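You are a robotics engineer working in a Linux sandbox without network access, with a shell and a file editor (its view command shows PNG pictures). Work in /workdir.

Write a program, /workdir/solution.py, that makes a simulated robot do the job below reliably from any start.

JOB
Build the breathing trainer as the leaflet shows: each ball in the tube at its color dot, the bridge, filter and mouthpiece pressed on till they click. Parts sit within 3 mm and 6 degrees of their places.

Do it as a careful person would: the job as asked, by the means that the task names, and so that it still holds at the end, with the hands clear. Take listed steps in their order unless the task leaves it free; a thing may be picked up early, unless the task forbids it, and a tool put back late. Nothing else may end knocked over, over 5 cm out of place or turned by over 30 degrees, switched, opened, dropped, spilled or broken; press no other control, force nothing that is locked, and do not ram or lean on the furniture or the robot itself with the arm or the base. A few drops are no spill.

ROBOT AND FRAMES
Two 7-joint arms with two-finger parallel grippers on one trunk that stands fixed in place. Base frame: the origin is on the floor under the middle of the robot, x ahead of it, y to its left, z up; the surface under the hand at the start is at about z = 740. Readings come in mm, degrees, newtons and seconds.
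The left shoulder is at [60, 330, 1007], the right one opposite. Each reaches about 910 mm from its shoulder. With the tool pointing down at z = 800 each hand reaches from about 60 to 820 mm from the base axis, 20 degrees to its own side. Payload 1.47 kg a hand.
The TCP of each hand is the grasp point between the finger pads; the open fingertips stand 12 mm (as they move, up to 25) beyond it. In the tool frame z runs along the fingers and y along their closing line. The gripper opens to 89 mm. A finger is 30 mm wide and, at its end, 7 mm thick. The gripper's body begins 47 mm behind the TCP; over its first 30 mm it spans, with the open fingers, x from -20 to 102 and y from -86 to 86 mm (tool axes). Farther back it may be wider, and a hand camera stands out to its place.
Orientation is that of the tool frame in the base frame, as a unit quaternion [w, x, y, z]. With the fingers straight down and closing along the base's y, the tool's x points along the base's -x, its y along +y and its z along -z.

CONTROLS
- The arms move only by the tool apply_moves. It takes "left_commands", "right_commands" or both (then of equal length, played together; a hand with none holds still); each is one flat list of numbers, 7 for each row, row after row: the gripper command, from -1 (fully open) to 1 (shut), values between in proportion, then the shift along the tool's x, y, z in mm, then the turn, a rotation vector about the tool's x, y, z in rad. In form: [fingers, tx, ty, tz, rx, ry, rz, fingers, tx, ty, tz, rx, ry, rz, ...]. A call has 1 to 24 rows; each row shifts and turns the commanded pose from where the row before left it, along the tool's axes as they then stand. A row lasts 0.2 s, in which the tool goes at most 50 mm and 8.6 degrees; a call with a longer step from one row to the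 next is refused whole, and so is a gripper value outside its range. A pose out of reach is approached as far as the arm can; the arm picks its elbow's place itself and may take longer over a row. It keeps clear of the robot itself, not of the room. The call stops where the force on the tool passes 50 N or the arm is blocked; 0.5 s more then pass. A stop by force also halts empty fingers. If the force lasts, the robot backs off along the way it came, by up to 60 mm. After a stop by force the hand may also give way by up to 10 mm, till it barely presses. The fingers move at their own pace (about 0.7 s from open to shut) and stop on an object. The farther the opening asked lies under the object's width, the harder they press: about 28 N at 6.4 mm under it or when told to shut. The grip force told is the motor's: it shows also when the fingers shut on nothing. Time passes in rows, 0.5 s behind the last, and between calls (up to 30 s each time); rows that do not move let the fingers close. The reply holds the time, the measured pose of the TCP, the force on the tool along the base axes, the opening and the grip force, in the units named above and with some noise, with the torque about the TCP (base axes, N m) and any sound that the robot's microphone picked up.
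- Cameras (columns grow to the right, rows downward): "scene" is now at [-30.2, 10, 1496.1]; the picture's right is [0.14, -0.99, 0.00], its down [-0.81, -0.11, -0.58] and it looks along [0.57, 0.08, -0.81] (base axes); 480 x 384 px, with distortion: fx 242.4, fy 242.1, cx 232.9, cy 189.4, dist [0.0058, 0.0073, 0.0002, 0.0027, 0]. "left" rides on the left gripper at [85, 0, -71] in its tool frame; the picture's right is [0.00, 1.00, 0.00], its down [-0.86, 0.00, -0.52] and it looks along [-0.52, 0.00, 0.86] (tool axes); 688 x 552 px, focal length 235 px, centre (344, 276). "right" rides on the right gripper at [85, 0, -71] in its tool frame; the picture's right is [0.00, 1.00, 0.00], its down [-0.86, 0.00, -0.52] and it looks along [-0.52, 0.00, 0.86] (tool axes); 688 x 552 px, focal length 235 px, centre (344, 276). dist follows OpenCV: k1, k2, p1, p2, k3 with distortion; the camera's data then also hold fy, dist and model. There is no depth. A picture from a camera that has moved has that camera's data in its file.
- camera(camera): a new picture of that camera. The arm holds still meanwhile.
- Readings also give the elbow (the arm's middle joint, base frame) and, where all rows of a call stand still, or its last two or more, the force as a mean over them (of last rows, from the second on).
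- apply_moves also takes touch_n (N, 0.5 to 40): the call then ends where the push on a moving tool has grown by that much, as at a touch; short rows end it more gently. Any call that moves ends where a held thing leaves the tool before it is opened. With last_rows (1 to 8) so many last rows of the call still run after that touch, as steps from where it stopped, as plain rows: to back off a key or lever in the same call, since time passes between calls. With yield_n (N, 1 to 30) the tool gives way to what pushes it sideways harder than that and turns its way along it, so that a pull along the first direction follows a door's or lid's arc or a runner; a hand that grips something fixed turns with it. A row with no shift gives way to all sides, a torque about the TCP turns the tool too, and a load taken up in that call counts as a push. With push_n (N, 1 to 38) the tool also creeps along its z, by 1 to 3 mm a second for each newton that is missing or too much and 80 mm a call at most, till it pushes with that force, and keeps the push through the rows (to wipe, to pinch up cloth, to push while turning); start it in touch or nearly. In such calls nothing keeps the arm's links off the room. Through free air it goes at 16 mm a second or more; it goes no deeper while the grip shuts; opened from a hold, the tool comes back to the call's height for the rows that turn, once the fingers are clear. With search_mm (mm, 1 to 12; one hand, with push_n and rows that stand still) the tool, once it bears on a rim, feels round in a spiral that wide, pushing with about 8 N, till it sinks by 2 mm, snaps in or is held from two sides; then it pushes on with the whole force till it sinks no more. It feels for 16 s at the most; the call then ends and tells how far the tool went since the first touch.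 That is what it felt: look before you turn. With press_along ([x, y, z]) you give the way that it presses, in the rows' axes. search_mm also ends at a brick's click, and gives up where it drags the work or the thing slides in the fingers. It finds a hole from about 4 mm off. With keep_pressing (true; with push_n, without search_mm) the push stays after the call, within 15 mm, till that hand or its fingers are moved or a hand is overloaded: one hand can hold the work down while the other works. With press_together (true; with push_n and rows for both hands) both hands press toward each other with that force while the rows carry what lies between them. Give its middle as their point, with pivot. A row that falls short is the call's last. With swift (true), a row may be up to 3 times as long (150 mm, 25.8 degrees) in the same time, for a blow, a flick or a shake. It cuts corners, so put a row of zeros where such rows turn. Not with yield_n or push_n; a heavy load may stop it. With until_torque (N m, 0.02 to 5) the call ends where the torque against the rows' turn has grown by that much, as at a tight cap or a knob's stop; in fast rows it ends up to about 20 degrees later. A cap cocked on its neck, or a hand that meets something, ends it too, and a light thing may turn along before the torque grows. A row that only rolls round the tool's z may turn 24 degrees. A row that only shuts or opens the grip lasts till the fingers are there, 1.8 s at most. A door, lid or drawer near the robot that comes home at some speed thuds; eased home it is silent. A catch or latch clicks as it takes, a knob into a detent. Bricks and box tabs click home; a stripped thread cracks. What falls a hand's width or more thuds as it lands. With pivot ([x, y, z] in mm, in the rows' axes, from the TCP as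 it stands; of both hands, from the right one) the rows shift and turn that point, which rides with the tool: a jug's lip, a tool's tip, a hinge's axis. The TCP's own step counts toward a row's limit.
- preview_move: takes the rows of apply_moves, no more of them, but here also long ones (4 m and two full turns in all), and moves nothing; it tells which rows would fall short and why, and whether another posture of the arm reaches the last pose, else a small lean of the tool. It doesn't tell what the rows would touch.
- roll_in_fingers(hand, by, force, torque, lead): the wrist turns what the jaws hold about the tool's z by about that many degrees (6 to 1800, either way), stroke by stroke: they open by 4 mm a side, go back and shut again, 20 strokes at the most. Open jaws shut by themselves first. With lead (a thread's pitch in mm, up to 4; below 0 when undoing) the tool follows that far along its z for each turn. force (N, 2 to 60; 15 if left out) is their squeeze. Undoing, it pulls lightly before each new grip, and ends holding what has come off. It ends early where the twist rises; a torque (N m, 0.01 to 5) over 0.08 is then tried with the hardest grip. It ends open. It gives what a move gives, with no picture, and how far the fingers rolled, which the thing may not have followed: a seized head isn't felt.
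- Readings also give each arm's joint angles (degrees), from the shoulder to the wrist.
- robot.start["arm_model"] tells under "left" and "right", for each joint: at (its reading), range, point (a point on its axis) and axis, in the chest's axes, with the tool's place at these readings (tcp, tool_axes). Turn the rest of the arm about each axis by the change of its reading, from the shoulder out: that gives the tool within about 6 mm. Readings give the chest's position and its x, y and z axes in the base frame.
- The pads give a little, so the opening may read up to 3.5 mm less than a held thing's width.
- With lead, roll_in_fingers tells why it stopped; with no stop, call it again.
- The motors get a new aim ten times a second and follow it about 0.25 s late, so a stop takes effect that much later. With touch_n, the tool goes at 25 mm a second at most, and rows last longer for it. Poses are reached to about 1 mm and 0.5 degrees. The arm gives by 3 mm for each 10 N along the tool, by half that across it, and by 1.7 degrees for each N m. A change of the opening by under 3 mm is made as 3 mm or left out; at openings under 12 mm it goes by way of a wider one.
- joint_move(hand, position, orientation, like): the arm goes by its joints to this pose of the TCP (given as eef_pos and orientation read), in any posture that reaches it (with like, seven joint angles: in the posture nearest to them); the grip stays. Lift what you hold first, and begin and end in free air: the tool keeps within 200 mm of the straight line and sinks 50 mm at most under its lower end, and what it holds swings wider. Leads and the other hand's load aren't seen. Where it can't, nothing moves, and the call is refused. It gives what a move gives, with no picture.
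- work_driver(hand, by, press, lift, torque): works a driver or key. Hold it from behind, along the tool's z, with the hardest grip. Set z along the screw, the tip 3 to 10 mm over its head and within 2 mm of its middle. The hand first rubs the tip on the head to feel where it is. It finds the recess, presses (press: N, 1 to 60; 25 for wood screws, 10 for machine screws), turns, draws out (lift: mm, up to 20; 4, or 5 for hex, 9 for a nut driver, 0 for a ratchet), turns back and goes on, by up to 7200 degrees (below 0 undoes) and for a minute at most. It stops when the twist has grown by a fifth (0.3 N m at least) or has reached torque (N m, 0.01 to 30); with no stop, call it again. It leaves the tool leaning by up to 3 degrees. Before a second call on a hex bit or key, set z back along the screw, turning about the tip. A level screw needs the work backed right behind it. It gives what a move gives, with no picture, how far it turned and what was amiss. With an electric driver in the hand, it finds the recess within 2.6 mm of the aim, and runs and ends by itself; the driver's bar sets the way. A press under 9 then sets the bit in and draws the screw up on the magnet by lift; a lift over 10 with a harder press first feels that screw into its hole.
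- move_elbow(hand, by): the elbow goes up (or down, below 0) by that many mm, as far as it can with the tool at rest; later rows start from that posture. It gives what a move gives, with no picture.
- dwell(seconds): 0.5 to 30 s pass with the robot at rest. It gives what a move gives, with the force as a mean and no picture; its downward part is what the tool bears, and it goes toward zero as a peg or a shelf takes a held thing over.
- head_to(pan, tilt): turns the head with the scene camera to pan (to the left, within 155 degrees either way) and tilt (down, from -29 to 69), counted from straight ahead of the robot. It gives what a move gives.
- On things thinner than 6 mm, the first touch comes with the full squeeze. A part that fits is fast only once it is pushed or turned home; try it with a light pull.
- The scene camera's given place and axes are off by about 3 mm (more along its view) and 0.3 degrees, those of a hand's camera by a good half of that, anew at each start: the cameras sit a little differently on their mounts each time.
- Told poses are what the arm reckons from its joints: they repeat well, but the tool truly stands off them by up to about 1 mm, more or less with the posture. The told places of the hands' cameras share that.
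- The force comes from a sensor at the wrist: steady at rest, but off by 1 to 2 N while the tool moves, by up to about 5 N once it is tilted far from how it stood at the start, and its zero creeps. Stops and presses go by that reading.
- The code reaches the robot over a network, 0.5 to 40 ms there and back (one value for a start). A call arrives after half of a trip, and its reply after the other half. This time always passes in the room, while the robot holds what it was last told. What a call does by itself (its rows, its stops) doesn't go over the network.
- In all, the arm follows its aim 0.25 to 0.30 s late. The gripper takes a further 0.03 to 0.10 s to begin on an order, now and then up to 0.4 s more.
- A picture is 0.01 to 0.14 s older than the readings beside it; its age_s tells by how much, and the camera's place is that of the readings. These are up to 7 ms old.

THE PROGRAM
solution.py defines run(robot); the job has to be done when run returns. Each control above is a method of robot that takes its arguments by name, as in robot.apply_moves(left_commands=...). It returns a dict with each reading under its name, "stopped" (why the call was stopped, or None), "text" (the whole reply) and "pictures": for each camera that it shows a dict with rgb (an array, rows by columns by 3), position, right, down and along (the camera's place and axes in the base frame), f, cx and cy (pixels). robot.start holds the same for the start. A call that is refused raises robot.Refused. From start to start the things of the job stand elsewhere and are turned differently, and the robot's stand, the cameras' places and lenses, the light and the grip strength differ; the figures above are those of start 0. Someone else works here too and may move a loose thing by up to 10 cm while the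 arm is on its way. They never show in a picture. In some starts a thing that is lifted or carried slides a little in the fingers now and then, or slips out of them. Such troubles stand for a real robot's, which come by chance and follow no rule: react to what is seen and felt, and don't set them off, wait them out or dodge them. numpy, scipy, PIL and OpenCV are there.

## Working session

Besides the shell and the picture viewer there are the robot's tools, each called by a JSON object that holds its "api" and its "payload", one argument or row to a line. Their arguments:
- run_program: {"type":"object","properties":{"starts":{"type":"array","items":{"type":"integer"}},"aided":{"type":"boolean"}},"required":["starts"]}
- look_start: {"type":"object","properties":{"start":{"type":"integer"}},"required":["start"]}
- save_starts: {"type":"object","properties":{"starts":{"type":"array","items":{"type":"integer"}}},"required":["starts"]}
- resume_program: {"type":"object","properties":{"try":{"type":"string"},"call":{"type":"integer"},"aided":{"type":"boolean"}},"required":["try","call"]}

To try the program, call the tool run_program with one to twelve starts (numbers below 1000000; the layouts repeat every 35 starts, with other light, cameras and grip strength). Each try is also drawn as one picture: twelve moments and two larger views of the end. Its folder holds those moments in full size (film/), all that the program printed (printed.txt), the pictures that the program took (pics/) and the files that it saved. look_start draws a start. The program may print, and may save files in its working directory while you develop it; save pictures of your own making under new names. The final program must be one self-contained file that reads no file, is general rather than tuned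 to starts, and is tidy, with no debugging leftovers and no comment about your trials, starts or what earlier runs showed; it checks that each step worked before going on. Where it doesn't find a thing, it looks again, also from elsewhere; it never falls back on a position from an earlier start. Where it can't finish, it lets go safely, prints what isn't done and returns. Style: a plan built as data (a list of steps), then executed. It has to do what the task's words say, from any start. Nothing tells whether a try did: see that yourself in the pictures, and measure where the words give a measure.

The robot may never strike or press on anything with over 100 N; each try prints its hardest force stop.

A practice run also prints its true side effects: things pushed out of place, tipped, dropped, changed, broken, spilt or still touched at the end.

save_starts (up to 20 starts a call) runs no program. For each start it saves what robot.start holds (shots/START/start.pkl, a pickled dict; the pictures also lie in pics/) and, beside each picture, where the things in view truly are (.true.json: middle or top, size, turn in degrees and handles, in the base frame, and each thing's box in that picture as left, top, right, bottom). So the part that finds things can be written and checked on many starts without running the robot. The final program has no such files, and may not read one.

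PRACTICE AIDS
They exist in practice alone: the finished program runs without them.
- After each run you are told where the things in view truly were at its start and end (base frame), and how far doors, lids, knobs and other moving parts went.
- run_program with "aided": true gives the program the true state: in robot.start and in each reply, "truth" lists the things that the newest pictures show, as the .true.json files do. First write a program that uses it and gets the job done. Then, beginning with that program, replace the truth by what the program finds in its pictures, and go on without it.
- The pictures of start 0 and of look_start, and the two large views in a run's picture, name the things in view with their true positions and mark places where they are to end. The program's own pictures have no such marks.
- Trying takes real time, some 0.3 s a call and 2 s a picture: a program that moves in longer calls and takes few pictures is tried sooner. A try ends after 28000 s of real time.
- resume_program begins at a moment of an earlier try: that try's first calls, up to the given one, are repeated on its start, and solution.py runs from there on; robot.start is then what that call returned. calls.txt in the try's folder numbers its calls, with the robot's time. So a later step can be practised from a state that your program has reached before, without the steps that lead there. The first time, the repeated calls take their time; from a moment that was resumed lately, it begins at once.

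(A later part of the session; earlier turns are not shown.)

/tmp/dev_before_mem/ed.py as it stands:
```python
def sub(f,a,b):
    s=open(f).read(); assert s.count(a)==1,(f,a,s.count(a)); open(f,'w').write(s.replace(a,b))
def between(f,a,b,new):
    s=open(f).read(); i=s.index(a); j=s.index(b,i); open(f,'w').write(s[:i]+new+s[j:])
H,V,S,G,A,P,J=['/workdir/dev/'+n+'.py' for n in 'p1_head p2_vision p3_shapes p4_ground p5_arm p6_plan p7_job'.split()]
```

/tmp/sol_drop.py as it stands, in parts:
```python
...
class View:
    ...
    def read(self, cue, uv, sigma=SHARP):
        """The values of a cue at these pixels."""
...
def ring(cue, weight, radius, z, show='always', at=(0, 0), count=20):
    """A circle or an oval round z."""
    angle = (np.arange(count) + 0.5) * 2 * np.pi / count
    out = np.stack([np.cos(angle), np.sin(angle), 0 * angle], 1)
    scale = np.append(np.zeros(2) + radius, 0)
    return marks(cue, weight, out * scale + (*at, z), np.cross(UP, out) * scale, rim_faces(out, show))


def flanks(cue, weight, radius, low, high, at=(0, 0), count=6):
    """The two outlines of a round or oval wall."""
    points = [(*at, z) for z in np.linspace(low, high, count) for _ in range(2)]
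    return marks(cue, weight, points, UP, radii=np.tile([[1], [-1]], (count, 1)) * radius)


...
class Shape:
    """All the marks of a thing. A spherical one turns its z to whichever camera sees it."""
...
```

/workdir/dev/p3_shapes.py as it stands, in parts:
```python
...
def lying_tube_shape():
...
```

View /tmp/m.png

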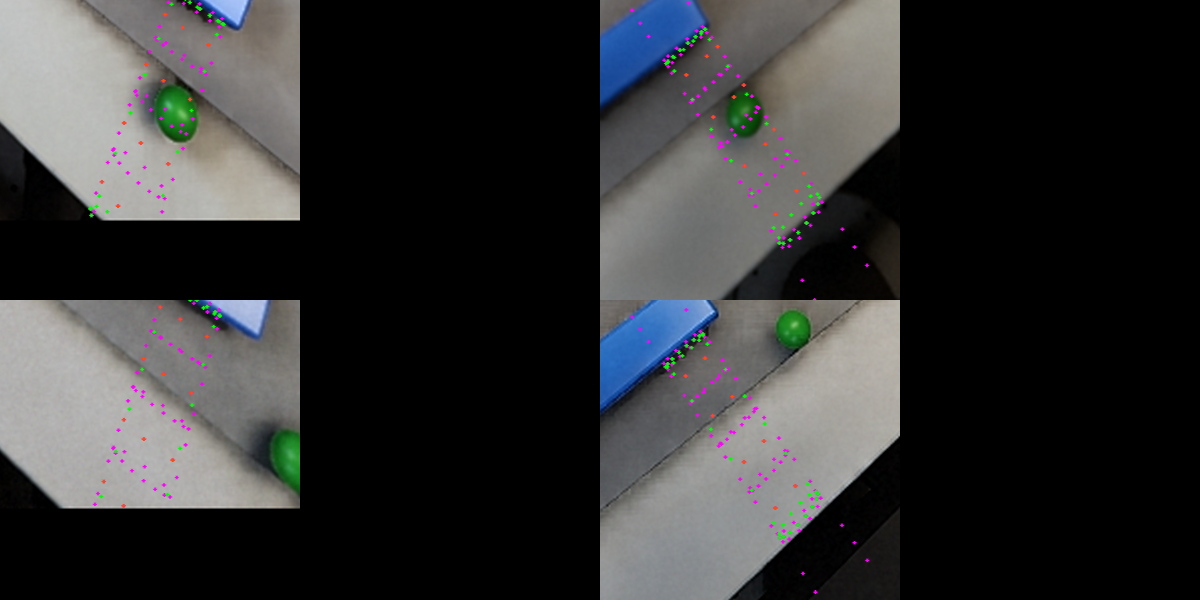

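```bash
cd /workdir && cat dev/build.sh && ls dev && wc -l dev/p[0-9]_*.py && cat dev/p3_shapes.py
```

```text
#!/bin/bash
# build.sh [final | N]   (N: dev build that takes the first N steps as done, for resume_program)
cd /workdir
if [ "$1" = final ]; then cat dev/p[0-9]_*.py | grep -v '^ *dbg(' > solution.py; else cat dev/p[0-9]_*.py dev/rec.py > solution.py
 if [ -n "$1" ]; then cat >> solution.py <<P
_init=Scene.__init__
def _i(s,*a):
    _init(s,*a); s.done=s.plan[:$1]
Scene.__init__=_i
_co=Job.carry_out
Job.carry_out=lambda s,step: step in s.scene.plan[:$1] or _co(s,step)
P
 fi
fi
python -c "import ast;ast.parse(open('solution.py').read())" && wc -l solution.py
build.sh
calls.py
data.py
drop.py
ed.py
ends.py
exp.sh
geo.py
lab.py
lint.py
lost.py
lt3.py
lt4.py
lt5.py
mem.py
mini.py
mont.py
p1_head.py
p2_vision.py
p3_shapes.py
p4_ground.py
p5_arm.py
p6_plan.py
p7_job.py
py
raw.py
rec.py
replay.py
show.py
sum.sh
t_collect.py
t_search.py
  110 dev/p1_head.py
  312 dev/p2_vision.py
  273 dev/p3_shapes.py
   86 dev/p4_ground.py
  167 dev/p5_arm.py
   86 dev/p6_plan.py
  673 dev/p7_job.py
 1707 total


# ------------------------------------------------------------------ the robot's hand

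FULL_OPENING = 88.7
CAMERA_MOUNT = Frame(vec(85, 0, -71), turn(0, -31.1) @ turn(90))


def fingertip_reach(opening):
    """How far the fingertips stand beyond the TCP."""
    return math.sqrt(55 ** 2 - (opening / 2 - 8.9) ** 2) - 30.0


def block(first, second, gap=7):
    """Points that fill the body between two rectangles (z, x from, x to, y from, y to)."""
    points = []
    for z, *sides in np.linspace(first, second, 2 + int(abs(first[0] - second[0]) / gap)):
        xs, ys = (np.linspace(a, b, 2 + int(abs(b - a) / gap)) for a, b in (sides[:2], sides[2:]))
        points += [(x, y, z) for x in xs for y in ys]
    return np.array(points)


@lru_cache
def hand_blocks(opening):
    """The hand in the tool frame: what its camera sees of it, and the rest."""
    tip, pad = fingertip_reach(opening), opening / 2
    finger = [block((tip, -15, 15, pad, pad + 8), (tip - 37, -15, 15, pad, pad + 8), 4),
              block((tip - 15, -13, 13, pad + 7, pad + 14), (tip - 48, -13, 13, pad + 7, pad + 14)),
              block((tip - 42, -18, 18, pad + 4, pad + 17), (-70, -18, 18, pad + 4, pad + 42))]
    in_sight = finger + [part * (1, -1, 1) for part in finger]
    in_sight.append(block((-47, -20, 20, -52, 52), (-80, -30, 30, -52, 52), 10))
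    return in_sight, [block((-80, -58, 35, -52, 52), (-150, -58, 40, -45, 45), 14),
                      block((-150, -48, 48, -48, 48), (-290, -55, 55, -55, 55), 24),
                      block((-74, 85, 102, -25, 25), (-97, 30, 113, -25, 25), 10)]


def open_fingers():
    """The outlines of the fully open fingers, by which a hand's camera is gauged."""
    groups = []
    for side in (1, -1):
        pad = side * FULL_OPENING / 2
        groups += [
            stroke('edge', 0.12, (15, pad + side * 3, 10.65), (15, pad + side * 6.5, 10.65), 4),
            stroke('edge', 0.1, (15, pad + side * 8.2, 9), (15, pad + side * 8.2, -1)),
            stroke('edge', 0.1, (12, pad, 9.4), (-11, pad, 9.4)),
            stroke('edge', 0.1, (-13.15, pad, 6), (-13.15, pad, -18)),
            stroke('black', 0.1, (15, pad + side * 4, 7), (15, pad + side * 4, -18))]
    return Shape(*groups)


FINGERS = open_fingers()


# ------------------------------------------------------------------ the kit

TABLE_Z, BOARD_Z = 740.0, 749.0
BOARD_HALF = (135, 260)
DOT_X, SOCKET_X = -10, 20           # in the base's frame: x away from its front, y to its left
SLOTS = (17, -17, -51)              # y of the three dots and sockets, from the column on
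COLUMN, PORT = (20, 51), (-24, 51)
PLATE_HALF, PLATE_Z, SOCKET_Z, PORT_Z, COLUMN_Z = (44, 76), 15.5, 24.0, 28.5, 121.0
BALL_COLOURS = ('red', 'yellow', 'green')
LEAFLET_HALF, LEAFLET_HEIGHT, LEAFLET_LEAN = 210, 270, 30


def base_shape():
    groups = [*outline('edge', 0.16, (43.7, 75.5), 14.7, 'far'), *outline('blue', 0.15, (39, 71), PLATE_Z, gap=25),
              *outline('blue', -0.25, (54, 86), 0, 'near', gap=25),
              ring('edge', 0.06, 7.5, PORT_Z, at=PORT, count=12), flanks('blue', 0.08, 9, 50, 115, COLUMN)]
    for y in SLOTS:
        groups += [ring('edge', 0.13, 5.8, PLATE_Z, at=(DOT_X, y), count=16),
                   ring('warm', 0.07, 2.5, PLATE_Z, at=(DOT_X, y), count=4),
                   ring('edge', 0.03, 15.25, SOCKET_Z, at=(SOCKET_X, y), count=12)]
    return Shape(*groups)


def tube_shape():
    return Shape(ring('line', 0.1, 14, 2, count=24), ring('edge', 0.12, 14, 0.3, count=24),
                 ring('line', 0.14, 14, 103, count=24), ring('edge', 0.18, 14, 104.7, count=24),
                 ring('band', 0.1, 14, 103, count=16), flanks('band', 0.07, 12.5, 8, 97, count=8),
                 *[ring('line', 0.05, 14, z, count=12) for z in (26.25, 52.5, 78.75)],
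                 flanks('edge', 0.22, 14.15, 8, 97, count=8),
                 flanks('edge', -0.08, 14.2, -34, -16, count=3), flanks('edge', -0.08, 14.2, 121, 139, count=3))


def lying_tube_shape():
    ends, quarters, between = (2, 103), (26.25, 52.5, 78.75), (14, 39, 66, 91)
    return Shape(*[ring(cue, weight, 14, z, 'near', count=16)
                   for cue, weight in (('band', 0.2), ('line', 0.1), ('blue', 0.13)) for z in ends],
                 *[ring('edge', 0.07, 14, z, 'near', count=12) for z in (0, 4.1, 100.9, 105)],
                 *[ring('band', 0.05, 14, z, 'far', count=12) for z in ends],
                 *[ring('line', 0.17, 14, z, 'near', count=16) for z in quarters],
                 *[ring('line', 0.04, 14, z, 'far', count=8) for z in quarters],
                 *[ring(cue, -0.08, 14, z, 'near', count=6) for cue in ('line', 'blue') for z in between],
                 flanks('edge', 0.14, 14.2, 8, 97, count=8), flanks('band', 0.06, 12.5, 8, 97),
                 flanks('edge', -0.06, 14.2, -34, -16, count=3), flanks('edge', -0.06, 14.2, 121, 139, count=3))


def ball_shape(colour):
    return Shape(ring('edge', 0.4, 11, 0), ring(colour, 0.3, 8.5, 0, count=10),
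                 ring(colour, 0.3, 4, 0, count=5), ring(colour, -0.7, 14.5, 0, count=12), spherical=True)


def bridge_shape():
    return Shape(*outline('edge', 0.45, (16, 68), 18.8, 'far', 8), *outline('edge', 0.7, (16, 68), 11.5, 'near', 8),
                 *outline('edge', -0.25, (18.7, 70.7), 11.5, 'near', 8),
                 *outline('blue', 0.4, (11, 63), 19), *outline('blue', -0.5, (27, 79), 15))


def filter_shape():
    return Shape(ring('edge', 0.22, 23.2, 24.1, 'far', count=32),
                 *[ring('edge', 0.1, 23.1, z, 'near', count=32) for z in (16.1, 19, 20.9, 24.1)],
                 ring('edge', 0.2, 7.6, 39), flanks('edge', 0.06, 10.4, 28, 36, count=4),
                 ring('edge', 0.12, 10.4, 26, 'near'), ring('edge', 0.25, 13.5, 0, 'overhung'),
                 ring('white', 0.25, 18, 25, count=12), ring('white', -0.15, 31, 20, count=16))


def mouthpiece_shape():
    tip = (8.5, 13.6)
    return Shape(flanks('edge', 0.12, 14, 2, 15, count=4), flanks('edge', 0.14, 12.3, 24, 54),
                 flanks('edge', 0.12, tip, 62, 83, count=5),
                 ring('edge', 0.12, 13.7, 0.3, 'bottom'), ring('edge', 0.1, 13.7, 16.3, 'near'),
                 ring('edge', 0.06, tip, 58.5, 'near'), ring('edge', 0.12, tip, 85.2, 'top'),
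                 ring('edge', 0.16, (6.55, 10.2), 85.2, 'hole', count=24),
                 *[ring('teal', 0.12, 12.5 if z < 17 else 11, z, 'near', count=10) for z in (2, 12, 28, 44, 54)],
                 *[ring('teal', -0.17, 8, z, 'recessed', count=10) for z in (63, 72, 82)],
                 flanks('teal', -0.2, 18, 5, 52))


def board_shape():
    inner, outer = np.subtract(BOARD_HALF, 9), np.add(BOARD_HALF, 14)
    return Shape(*outline('edge', 0.5, BOARD_HALF, 0, gap=20), *outline('white', 0.5, outer, -5, gap=30),
                 *outline('white', -0.5, inner, 0, gap=30))


def leaflet_shape():
    """The leaflet by its blue prints; its origin is the middle of its lower edge."""
    def on_face(spots):
        return [(0, y, rise) for y, rise in spots] @ turn(0, LEAFLET_LEAN).T
    prints = [(y + dy, rise) for dy in (-22, 0, 22) for y, rise in (
        (150, 170), (50, 170), (-50, 170), (-148, 167), (150, 33), (50, 33), (-50, 44), (-150, 85))]
    gaps = [(y, rise) for y in (-200, -100, 0, 100, 200) for rise in (20, 80, 145, 215)]
    gaps += [(y, rise) for y in (-150, -50, 50, 150) for rise in (8, 140)]
    return Shape(marks('blue', 1, on_face(prints + [(170, 210), (-60, 106), (-150, 230), (-175, 52)])),
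                 marks('blue', -1, on_face(gaps)))


def rod(radius, low, high, at=(0, 0)):
    points = block((low, -radius, radius, -radius, radius), (high, -radius, radius, -radius, radius), 1.9)
    return points[np.hypot(*points[:, :2].T) <= radius + 0.3] + (*at, 0)


def slab(half, low, high):
    sides = (-half[0], half[0], -half[1], half[1])
    return block((low, *sides), (high, *sides), 1.9)


def sphere(radius):
    points = rod(radius, -radius, radius)
    return points[np.linalg.norm(points, axis=1) <= radius + 0.3]


def yaws(period, step):
    return tuple(range(-period // 2, period // 2, step))


# One way to rest: the looks and the pitch, how high the thing's middle then is, the yaws that
# look different, the leeway of a fit (along, across, up; roll, pitch, yaw), the least true score.
Rest = namedtuple('Rest', 'shape pitch height yaws leeway sure')
ROUND = (0,)

# One way to take an upright thing: its width there, the height of that place on it, how far
# from the fingertips that lies, the tool's tilt, and how far off the pads' middle it may lie.
Grip = namedtuple('Grip', 'width height bite tilt shifts', defaults=(0, (0, 4, -4, 8, -8)))


@dataclass(frozen=True, eq=False)
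class Thing:
    name: str
    rests: tuple            # upright, on its side, with one end propped up
    colour: str = None      # what its middle looks like
    length: float = 0
    body: np.ndarray = None
    grips: tuple = ()       # the best one first
    waists: tuple = ()      # where to take it when it lies: width, distance from its foot

    @property
    def square(self):
        """Whether its yaw matters; the fingers then close along its x."""
        return self.rests[0].yaws is not ROUND

    @property
    def shape(self):
        return self.rests[0].shape

    @property
    def middle(self):
        return vec(0, 0, self.length / 2)

    def rest_at(self, frame):
        return min(self.rests, key=lambda rest: abs(rest.pitch - frame.lean))

    def lies(self, frame):
        return self.rest_at(frame).pitch > 0

    def shown_by(self, match):
        return match.score > self.rest_at(match.frame).sure


BOARD = Thing('board', (Rest(board_shape(), 0, 9, yaws(40, 4), (8, 8, 0, 0, 0, 2), 0.3),))
LEAFLET = Thing('leaflet', (Rest(leaflet_shape(), 0, 0, yaws(90, 6), (8, 8, 0, 0, 0, 3), 0.45),))
BASE = Thing('base', (Rest(base_shape(), 0, 0, yaws(360, 12), (3, 3, 0, 0, 0, 2), 0.45),), 'blue',
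             body=np.vstack([slab(PLATE_HALF, 0, PLATE_Z), rod(14, 0, COLUMN_Z, COLUMN), rod(11, 0, PORT_Z, PORT),
                             *[rod(17, 0, SOCKET_Z, (SOCKET_X, y)) for y in SLOTS]]))
TUBE = Thing('tube', (Rest(tube_shape(), 0, 52.5, ROUND, (2, 2, 0, 0, 0, 0), 0.18),
                      Rest(lying_tube_shape(), 90, 14, yaws(180, 12), (2, 2, 2, 0, 2, 3), 0.22),
                      Rest(lying_tube_shape(), 79, 24, yaws(360, 12), (2, 2, 4, 0, 4, 3), 0.22)),
             None, 105, rod(14, 0, 105), (Grip(28, 92, 13),), ((28, 55), (28, 72), (28, 88), (28, 25)))
BRIDGE = Thing('bridge', (Rest(bridge_shape(), 0, 10.5, yaws(180, 12), (3, 3, 0, 0, 0, 3), 0.5),),
               'blue', 21, slab((16, 68), 0, 21), (Grip(32, 15, 10),))
FILTER = Thing('filter', (Rest(filter_shape(), 0, 19.5, ROUND, (3, 3, 0, 0, 0, 0), 0.45),), None, 39,
               np.vstack([rod(13.5, 0, 15), rod(23, 15, 25), rod(11, 25, 39)]),
               (Grip(46, 20, 11.5, 22, (0,)), Grip(22, 33.5, 4.5, 10, (0,))))
MOUTHPIECE = Thing('mouthpiece', (Rest(mouthpiece_shape(), 0, 42.5, yaws(180, 45), (2, 2, 0, 0, 0, 25), 0.35),
                                  Rest(mouthpiece_shape(), 90, 14, yaws(360, 15), (3, 3, 3, 45, 5, 5), 0.33)),
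                   'teal', 85, np.vstack([rod(13.5, 0, 17), rod(12, 17, 85)]),
                   (Grip(17, 72, 12),), ((24, 37), (24, 47), (27, 9)))
BALLS = {colour: Thing(f'{colour} ball', (Rest(ball_shape(colour), 0, 11, ROUND, (3, 3, 0, 0, 0, 0), 0.52),),
                       colour, 0, sphere(11), (Grip(22, 0, 8), Grip(22, 0, 5), Grip(22, 0, 6.5, 18, (4, 8))))
         for colour in BALL_COLOURS}


def refit(thing, views, frame, scale=1.0):
    """Fit a resting thing anew, near where it was."""
    rest = thing.rest_at(frame)
    heading = bearing(frame.axes[:, 2]) if rest.pitch else frame.yaw
    return fit(rest.shape, views, frame, vec(*rest.leeway) * scale, turn(heading), thing.middle)


def locate(thing, views, frame):
    """Fit a resting thing whose place is known only roughly; a lying mouthpiece may point either way."""
    guesses = [frame]
    if thing is MOUTHPIECE and thing.lies(frame):
        guesses.append(frame.times(Frame(58 * UP, turn(0, 180))))
    return max((refit(thing, views, refit(thing, views, guess, 1.5).frame, 0.7) for guess in guesses),
               key=lambda match: match.score)


def search(thing, rest, views, spots, most=2):
    """The best separate matches of a thing that rests on one of these spots, best first."""
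    hubs = spots.reshape(-1, 3) + rest.height * UP
    if thing.colour:
        shown = [(view.read(thing.colour, uv, SOFT), view.sample(view.clear, uv))
                 for view in views for uv in [view.project(hubs)]]
        hubs = hubs[sum(fits * clear for fits, clear in shown) > 0.25 * sum(clear for _, clear in shown)]
    if not len(hubs):
        return []
    hubs, headings = np.repeat(hubs, len(rest.yaws), axis=0), np.tile(vec(*rest.yaws), len(hubs))
    chance = np.random.default_rng(0)
    for keep, jitter in ((60, 1.0), (30, 0.5), (most, 0.0)):
        angles = np.stack([np.full_like(headings, rest.pitch), headings], 1)
        axes = Rotation.from_euler('yz', angles, degrees=True).as_matrix()
        origins = hubs - axes @ thing.middle
        order, best = np.argsort(-rest.shape.score(views, origins, axes, SOFT)), []
        while len(order) and len(best) < keep:
            best.append(order[0])
            order = order[np.linalg.norm(hubs[order] - hubs[order[0]], axis=1) > (6 if jitter else 20)]
        steps = chance.normal(size=(len(best) * 60, 4)) * jitter * (*rest.leeway[:2], 0, rest.leeway[5])
        hubs, headings = np.repeat(hubs[best], 60, 0) + steps[:, :3], np.repeat(headings[best], 60) + steps[:, 3]
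    matches = [refit(thing, views, Frame(origins[i], axes[i])) for i in best]
    if rest.pitch:
        matches += [locate(thing, views, match.frame) for match in matches if match.score > 0.8 * rest.sure]
    return sorted(matches, key=lambda match: -match.score)
```

```bash
cd /workdir && cat dev/lt4.py; echo ------; cat dev/lt3.py; echo -----; cat /tmp/lt2.py; echo ----; cat dev/lt5.py; ls -la /tmp/lying.pkl
```

```text
from lab import *
import time
S=pickle.load(open('/tmp/lying.pkl','rb'))
def mk(s): return [mkview(*p,off) for p,off in s[5]]
def scene(key):
    R=Run(key); c=[c for c in R.P if R.P[c][0]=='scene'][0]; p=R.P[c][2]; return R,Scene.glimpse([View(p,p['position'])])
part=int(sys.argv[1])
for s in S[part::2]:
    V=mk(s); fr=Frame(*s[3]); m=locate(TUBE,V,fr); true=m.frame.to_world(TUBE.middle); txt=''
    if s[1]=='survey':
        R,sc=scene(s[0]); sc.board=refit(BOARD,V,sc.board,0.4).frame; g=Ground(sc.board,sc.leaflet)
        for v in V: g.learn(v)
        M=[m for rest in TUBE.rests[1:2] for m in search(TUBE,rest,V,g.spots(6),5)]
        txt=' '.join(f"{x.score:.2f}{'T' if np.linalg.norm(x.frame.to_world(TUBE.middle)-true)<8 else tuple(int(u) for u in x.frame.to_world(TUBE.middle)[:2]-sc.base.origin[:2])}" for x in M[:6])
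    print(s[0][:3],s[0][-3:],s[1][0],f'{s[4]:.2f} -> {m.score:.2f}',true.round(1),round(m.frame.lean,1),txt,flush=True)
------
# responses of candidate mark groups on true lying tubes; false matches of the present shape
from lab import *
S=pickle.load(open('/tmp/lying.pkl','rb'))
def groups():
    G={}
    for show in ('near','far'):
        for cue in ('line','band','blue'): G[f'end {cue} {show}']=[ring(cue,.5,14,z,show,count=24) for z in (2,103)]
        G[f'end edge {show}']=[ring('edge',.25,14,z,show,count=24) for z in (0,4.1,100.9,105)]
        G[f'quarter {show}']=[ring('line',1/3,14,z,show,count=24) for z in (26.25,52.5,78.75)]
    G['flank line']=[flanks('line',1,13.75,8,97,count=8)]; G['flank edge']=[flanks('edge',1,14.2,8,97,count=8)]
    G['flank band']=[flanks('band',1,12.5,8,97,count=8)]
    G['beyond edge']=[flanks('edge',.5,14.2,-34,-16,count=3),flanks('edge',.5,14.2,121,139,count=3)]
    G['inner blue']=[ring('blue',.25,14,z,'near',count=12) for z in (14,39,66,91)]
    G['inner line']=[ring('line',.25,14,z,'near',count=12) for z in (14,39,66,91)]
    G['inner white']=[ring('white',.25,14,z,'near',count=12) for z in (14,39,66,91)]
    return {k:Shape(*v) for k,v in G.items()}
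G=groups()
def resp(views,fr):
    out=[]
    for sh in G.values():
        got=most=0
        for v in views:
            sh2=sh; uv,run,shown=sh.placed(v,fr.origin[None],fr.axes[None]); 
            best=None
            val=v.read(sh.cues[0],uv)
            if val.ndim==3:
                x,y=run[...,0],run[...,1]; val=(val[...,0]*(y*y-x*x)-val[...,1]*2*x*y)/(x*x+y*y+1e-6)
            got+=(val*shown).sum(); most+=shown.sum()
        out.append(got/max(most,1))
    return out
def mk(s): return [mkview(*p,off) for p,off in s[5]]
if __name__=='__main__':
    print(list(G))
    X=[]
    for s in S:
        V=mk(s); m=locate(TUBE,V,Frame(*s[3])); r=resp(V,m.frame); X.append(r)
        print(s[0][:3],s[0][-3:],s[1][0],f'{m.score:.2f} |',' '.join(f'{x:5.2f}' for x in r))
    print('mean'+' '*13,' '.join(f'{x:5.2f}' for x in np.mean(X,0))); print('sd  '+' '*13,' '.join(f'{x:5.2f}' for x in np.std(X,0)))
-----
from lab import *
import re
S=[]
for d in sorted(glob.glob('/workdir/runs/0[12]*')):
    if not os.path.exists(d+'/fits.pkl') or int(os.path.basename(d)[:3])<16: continue
    L=open(d+'/dbg.txt').read().splitlines(); hits=[]
    for l in L:
        m=re.match(r'\[(\d+)\] hover tube \[(.*?)\] \S+ (\S+)',l)
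        if m and float(m[3])>45: hits.append(('hover',int(m[1]),vec(*map(float,m[2].split()))))
        m=re.match(r'\[(\d+)\]   found tube \[(.*?)\] (\S+)',l)
        if m and float(m[3])>45: hits.append(('survey',int(m[1]),vec(*map(float,m[2].split()))))
    if not hits: continue
    try: R=Run(os.path.basename(d))
    except Exception as e: print(d,e); continue
    seen=[]
    for kind,c,p in hits:
        if any(k==kind and np.linalg.norm(p-q)<10 for k,q in seen): continue
        seen.append((kind,p))
        F=[f for f in R.fits if f[0]==c and f[1]=='tube' and np.linalg.norm(Frame(*f[5]).to_world(TUBE.middle)-p)<0.1]
        if not F: continue
        n=F[0][2]; C=[x for x in sorted(R.P) if x<=c and R.P[x][0]!='scene'][-n:]
        S.append((os.path.basename(d),kind,c,F[0][5],F[0][6],[(R.P[x],R.off[R.P[x][0]]) for x in C]))
        print(os.path.basename(d),kind,c,n,p.round(),round(F[0][6],2))
pickle.dump(S,open('/tmp/lying.pkl','wb'))
----
from lt3 import *
ims=[]
for s in S:
    if (s[0],s[1]) in (('028_start303','survey'),('026_start301','survey'),('019_start237','survey'),('028_start302','survey'),('023_start241','survey')):
        V=mk(s); R=Run(s[0]); c=[c for c in R.P if R.P[c][0]=='scene'][0]; p=R.P[c][2]; sc=Scene.glimpse([View(p,p['position'])])
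        sc.board=refit(BOARD,V,sc.board,0.4).frame; g=Ground(sc.board,sc.leaflet)
        for v in V: g.learn(v)
        true=Frame(*s[3]).to_world(TUBE.middle)
        M=[m for m in search(TUBE,TUBE.rests[1],V,g.spots(6),5) if np.linalg.norm(m.frame.to_world(TUBE.middle)-true)>10]
        m=M[0]; print(s[0],round(m.score,2),m.frame.to_world(TUBE.middle),round(m.frame.lean),' '.join(f'{x:5.2f}' for x in resp(V,m.frame)),[round(TUBE.rests[1].shape.rate([v],m.frame),2) for v in V])
        print('    standing',[(round(m.score,2),m.frame.origin[:2].round().tolist()) for m in search(TUBE,TUBE.rests[0],V,g.spots(4),5)])
        if len(ims)<8:
            for v in V: ims.append(overlay(v,[(TUBE.rests[1].shape,m.frame)],size=150,sc=2))
sheet(ims,4)
-rw-r--r-- 1 agent agent 106340484 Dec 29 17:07 /tmp/lying.pkl
```

```bash
cd /workdir/dev && python - <<'E'
from ed import *
s=open('p3_shapes.py').read()
a=s.index("def lying_tube_shape():"); b=s.index("def ball_shape")
new='''def lying_tube_shape():
    ends, quarters, between = (2, 103), (26.25, 52.5, 78.75), (14, 39, 66, 91)
    return Shape(*[ring(cue, weight, 14, z, 'near', count=16)
                   for cue, weight in (('band', 0.15), ('line', 0.1), ('blue', 0.08)) for z in ends],
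                 *[ring('edge', 0.06, 14, z, 'near', count=12) for z in (0, 4.1, 100.9, 105)],
                 *[ring('band', 0.05, 14, z, 'far', count=12) for z in ends],
                 *[ring('blue', -0.08, 14, z, 'near', count=6) for z in (-9, 114)],
                 *[ring('line', 0.24, 14, z, 'near', count=16) for z in quarters],
                 *[ring('line', 0.05, 14, z, 'far', count=8) for z in quarters],
                 *[ring(cue, -0.1, 14, z, 'near', count=6) for cue in ('line', 'blue') for z in between],
                 flanks('edge', 0.24, 14.2, 8, 97, count=8), flanks('band', 0.08, 12.5, 8, 97),
                 flanks('edge', -0.08, 14.2, -34, -16, count=3), flanks('edge', -0.08, 14.2, 121, 139, count=3))


'''
open('p3_shapes.py','w').write(s[:a]+new+s[b:])
E
cd /workdir && dev/build.sh && (dev/py dev/lt4.py 0 > /tmp/a0.txt 2>&1 & dev/py dev/lt4.py 1 > /tmp/a1.txt 2>&1; wait; cat /tmp/a0.txt /tmp/a1.txt)
```

```text
1748 solution.py
016 129 s 0.38 -> 0.41 [631.2  59.8 756.3] 90.9 0.41T 0.41T 0.22(194, 91) 0.22(194, 91) 0.21(144, 93) 0.21(145, 93)
018 164 s 0.37 -> 0.40 [633.7  59.5 754.3] 90.2 0.40T 0.40T 0.21(195, 86) 0.21(195, 86) 0.20(147, 89) 0.20(147, 89)
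019 237 s 0.33 -> 0.38 [629.   68.6 754.6] 91.1 0.38T 0.38T 0.24(197, 98) 0.24(196, 98) 0.20(147, 98) 0.19(222, 98)
023 241 s 0.30 -> 0.33 [589.2 167.5 756.3] 91.0 0.32T 0.32T 0.21(206, 146) 0.20(209, 145) 0.19(160, 145) 0.18(160, 145)
026 300 s 0.24 -> 0.38 [209.8  99.  757.9] 82.5 0.38T 0.36T 0.12(71, -427) 0.11(115, -503) 0.11(103, -484) 0.10(99, -414)
026 301 s 0.23 -> 0.35 [194.9 373.6 753.3] 90.0 0.35T 0.35T 0.15(-186, 365) 0.11(115, -363) 0.11(107, -409) 0.09(146, -404)
026 303 s 0.23 -> 0.32 [403.3 172.3 763.1] 90.7 0.32T 0.32T 0.13(-154, 102) 0.13(5, 177) 0.11(78, -427) 0.10(110, -414)
026 303 s 0.25 -> 0.35 [321.  -28.3 771.8] 81.3 0.35T 0.24T 0.14(-152, 109) 0.14(-128, -69) 0.14(-104, -58) 0.10(109, -413)
026 305 s 0.22 -> 0.31 [307.  -48.3 761.3] 89.6 0.32T 0.31T 0.14(-122, 40) 0.13(-146, 51) 0.11(73, -429) 0.11(104, -417)
028 301 s 0.23 -> 0.38 [207.7 241.7 756.9] 83.3 0.38T 0.37T 0.15(-223, 213) 0.11(77, -420) 0.11(106, -408) 0.09(145, -404)
028 302 s 0.23 -> 0.29 [420.1 244.2 766.3] 90.3 0.30T 0.29T 0.16(23, 197) 0.12(74, -424) 0.10(103, -409) 0.10(2, 154)
028 303 s 0.33 -> 0.38 [673.2 130.1 755.2] 90.3 0.38T 0.37T 0.17(276, 134) 0.14(-152, 109) 0.11(81, -426) 0.09(108, -413)
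028 304 h 0.32 -> 0.38 [633.3  59.8 754. ] 90.1 
028 304 s 0.23 -> 0.32 [275.7 -24.5 755.2] 85.7 0.34(-206, -344) 0.34(-206, -344) 0.33T 0.32T 0.15(-204, 0) 0.15(-180, -347)
028 304 h 0.25 -> 0.29 [ 248.5 -369.5  753.9] 89.7 
028 304 h 0.27 -> 0.44 [ 399.3 -178.9  763.8] 89.6 
016 129 h 0.38 -> 0.45 [633.5  59.4 753.8] 89.9 
018 164 h 0.33 -> 0.40 [632.8  59.7 754.3] 90.6 
019 237 h 0.35 -> 0.44 [628.4  68.  754. ] 90.0 
023 241 h 0.28 -> 0.41 [593.  168.1 754.1] 89.2 
026 300 h 0.27 -> 0.35 [210.3 101.  756.8] 83.3 
026 301 h 0.25 -> 0.31 [201.1 377.4 752.8] 90.0 
026 303 h 0.23 -> 0.32 [406.8 171.6 761.4] 91.0 
026 303 h 0.26 -> 0.35 [321.3 -27.4 771.5] 80.7 
026 305 h 0.28 -> 0.35 [309.3 -40.1 763. ] 90.5 
028 301 h 0.21 -> 0.38 [208.7 242.  757.1] 84.4 
028 302 h 0.21 -> 0.34 [422.6 244.1 763.2] 89.3 
028 304 s 0.37 -> 0.39 [633.4  59.7 754.2] 90.2 0.39T 0.39T 0.21(202, 85) 0.21(202, 85) 0.20(153, 87) 0.20(153, 87)
028 304 s 0.24 -> 0.35 [ 249.  -371.1  755.5] 88.8 0.35T 0.34T 0.15(-180, -347) 0.13(78, -432) 0.10(107, -418) 0.10(112, -490)
028 304 h 0.23 -> 0.29 [276.4 -24.5 759.2] 83.0 
028 304 s 0.28 -> 0.38 [ 398.9 -179.2  762.1] 90.5 0.38T 0.38T 0.15(-45, -173) 0.14(-67, -130) 0.12(78, -432) 0.10(108, -418)
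```

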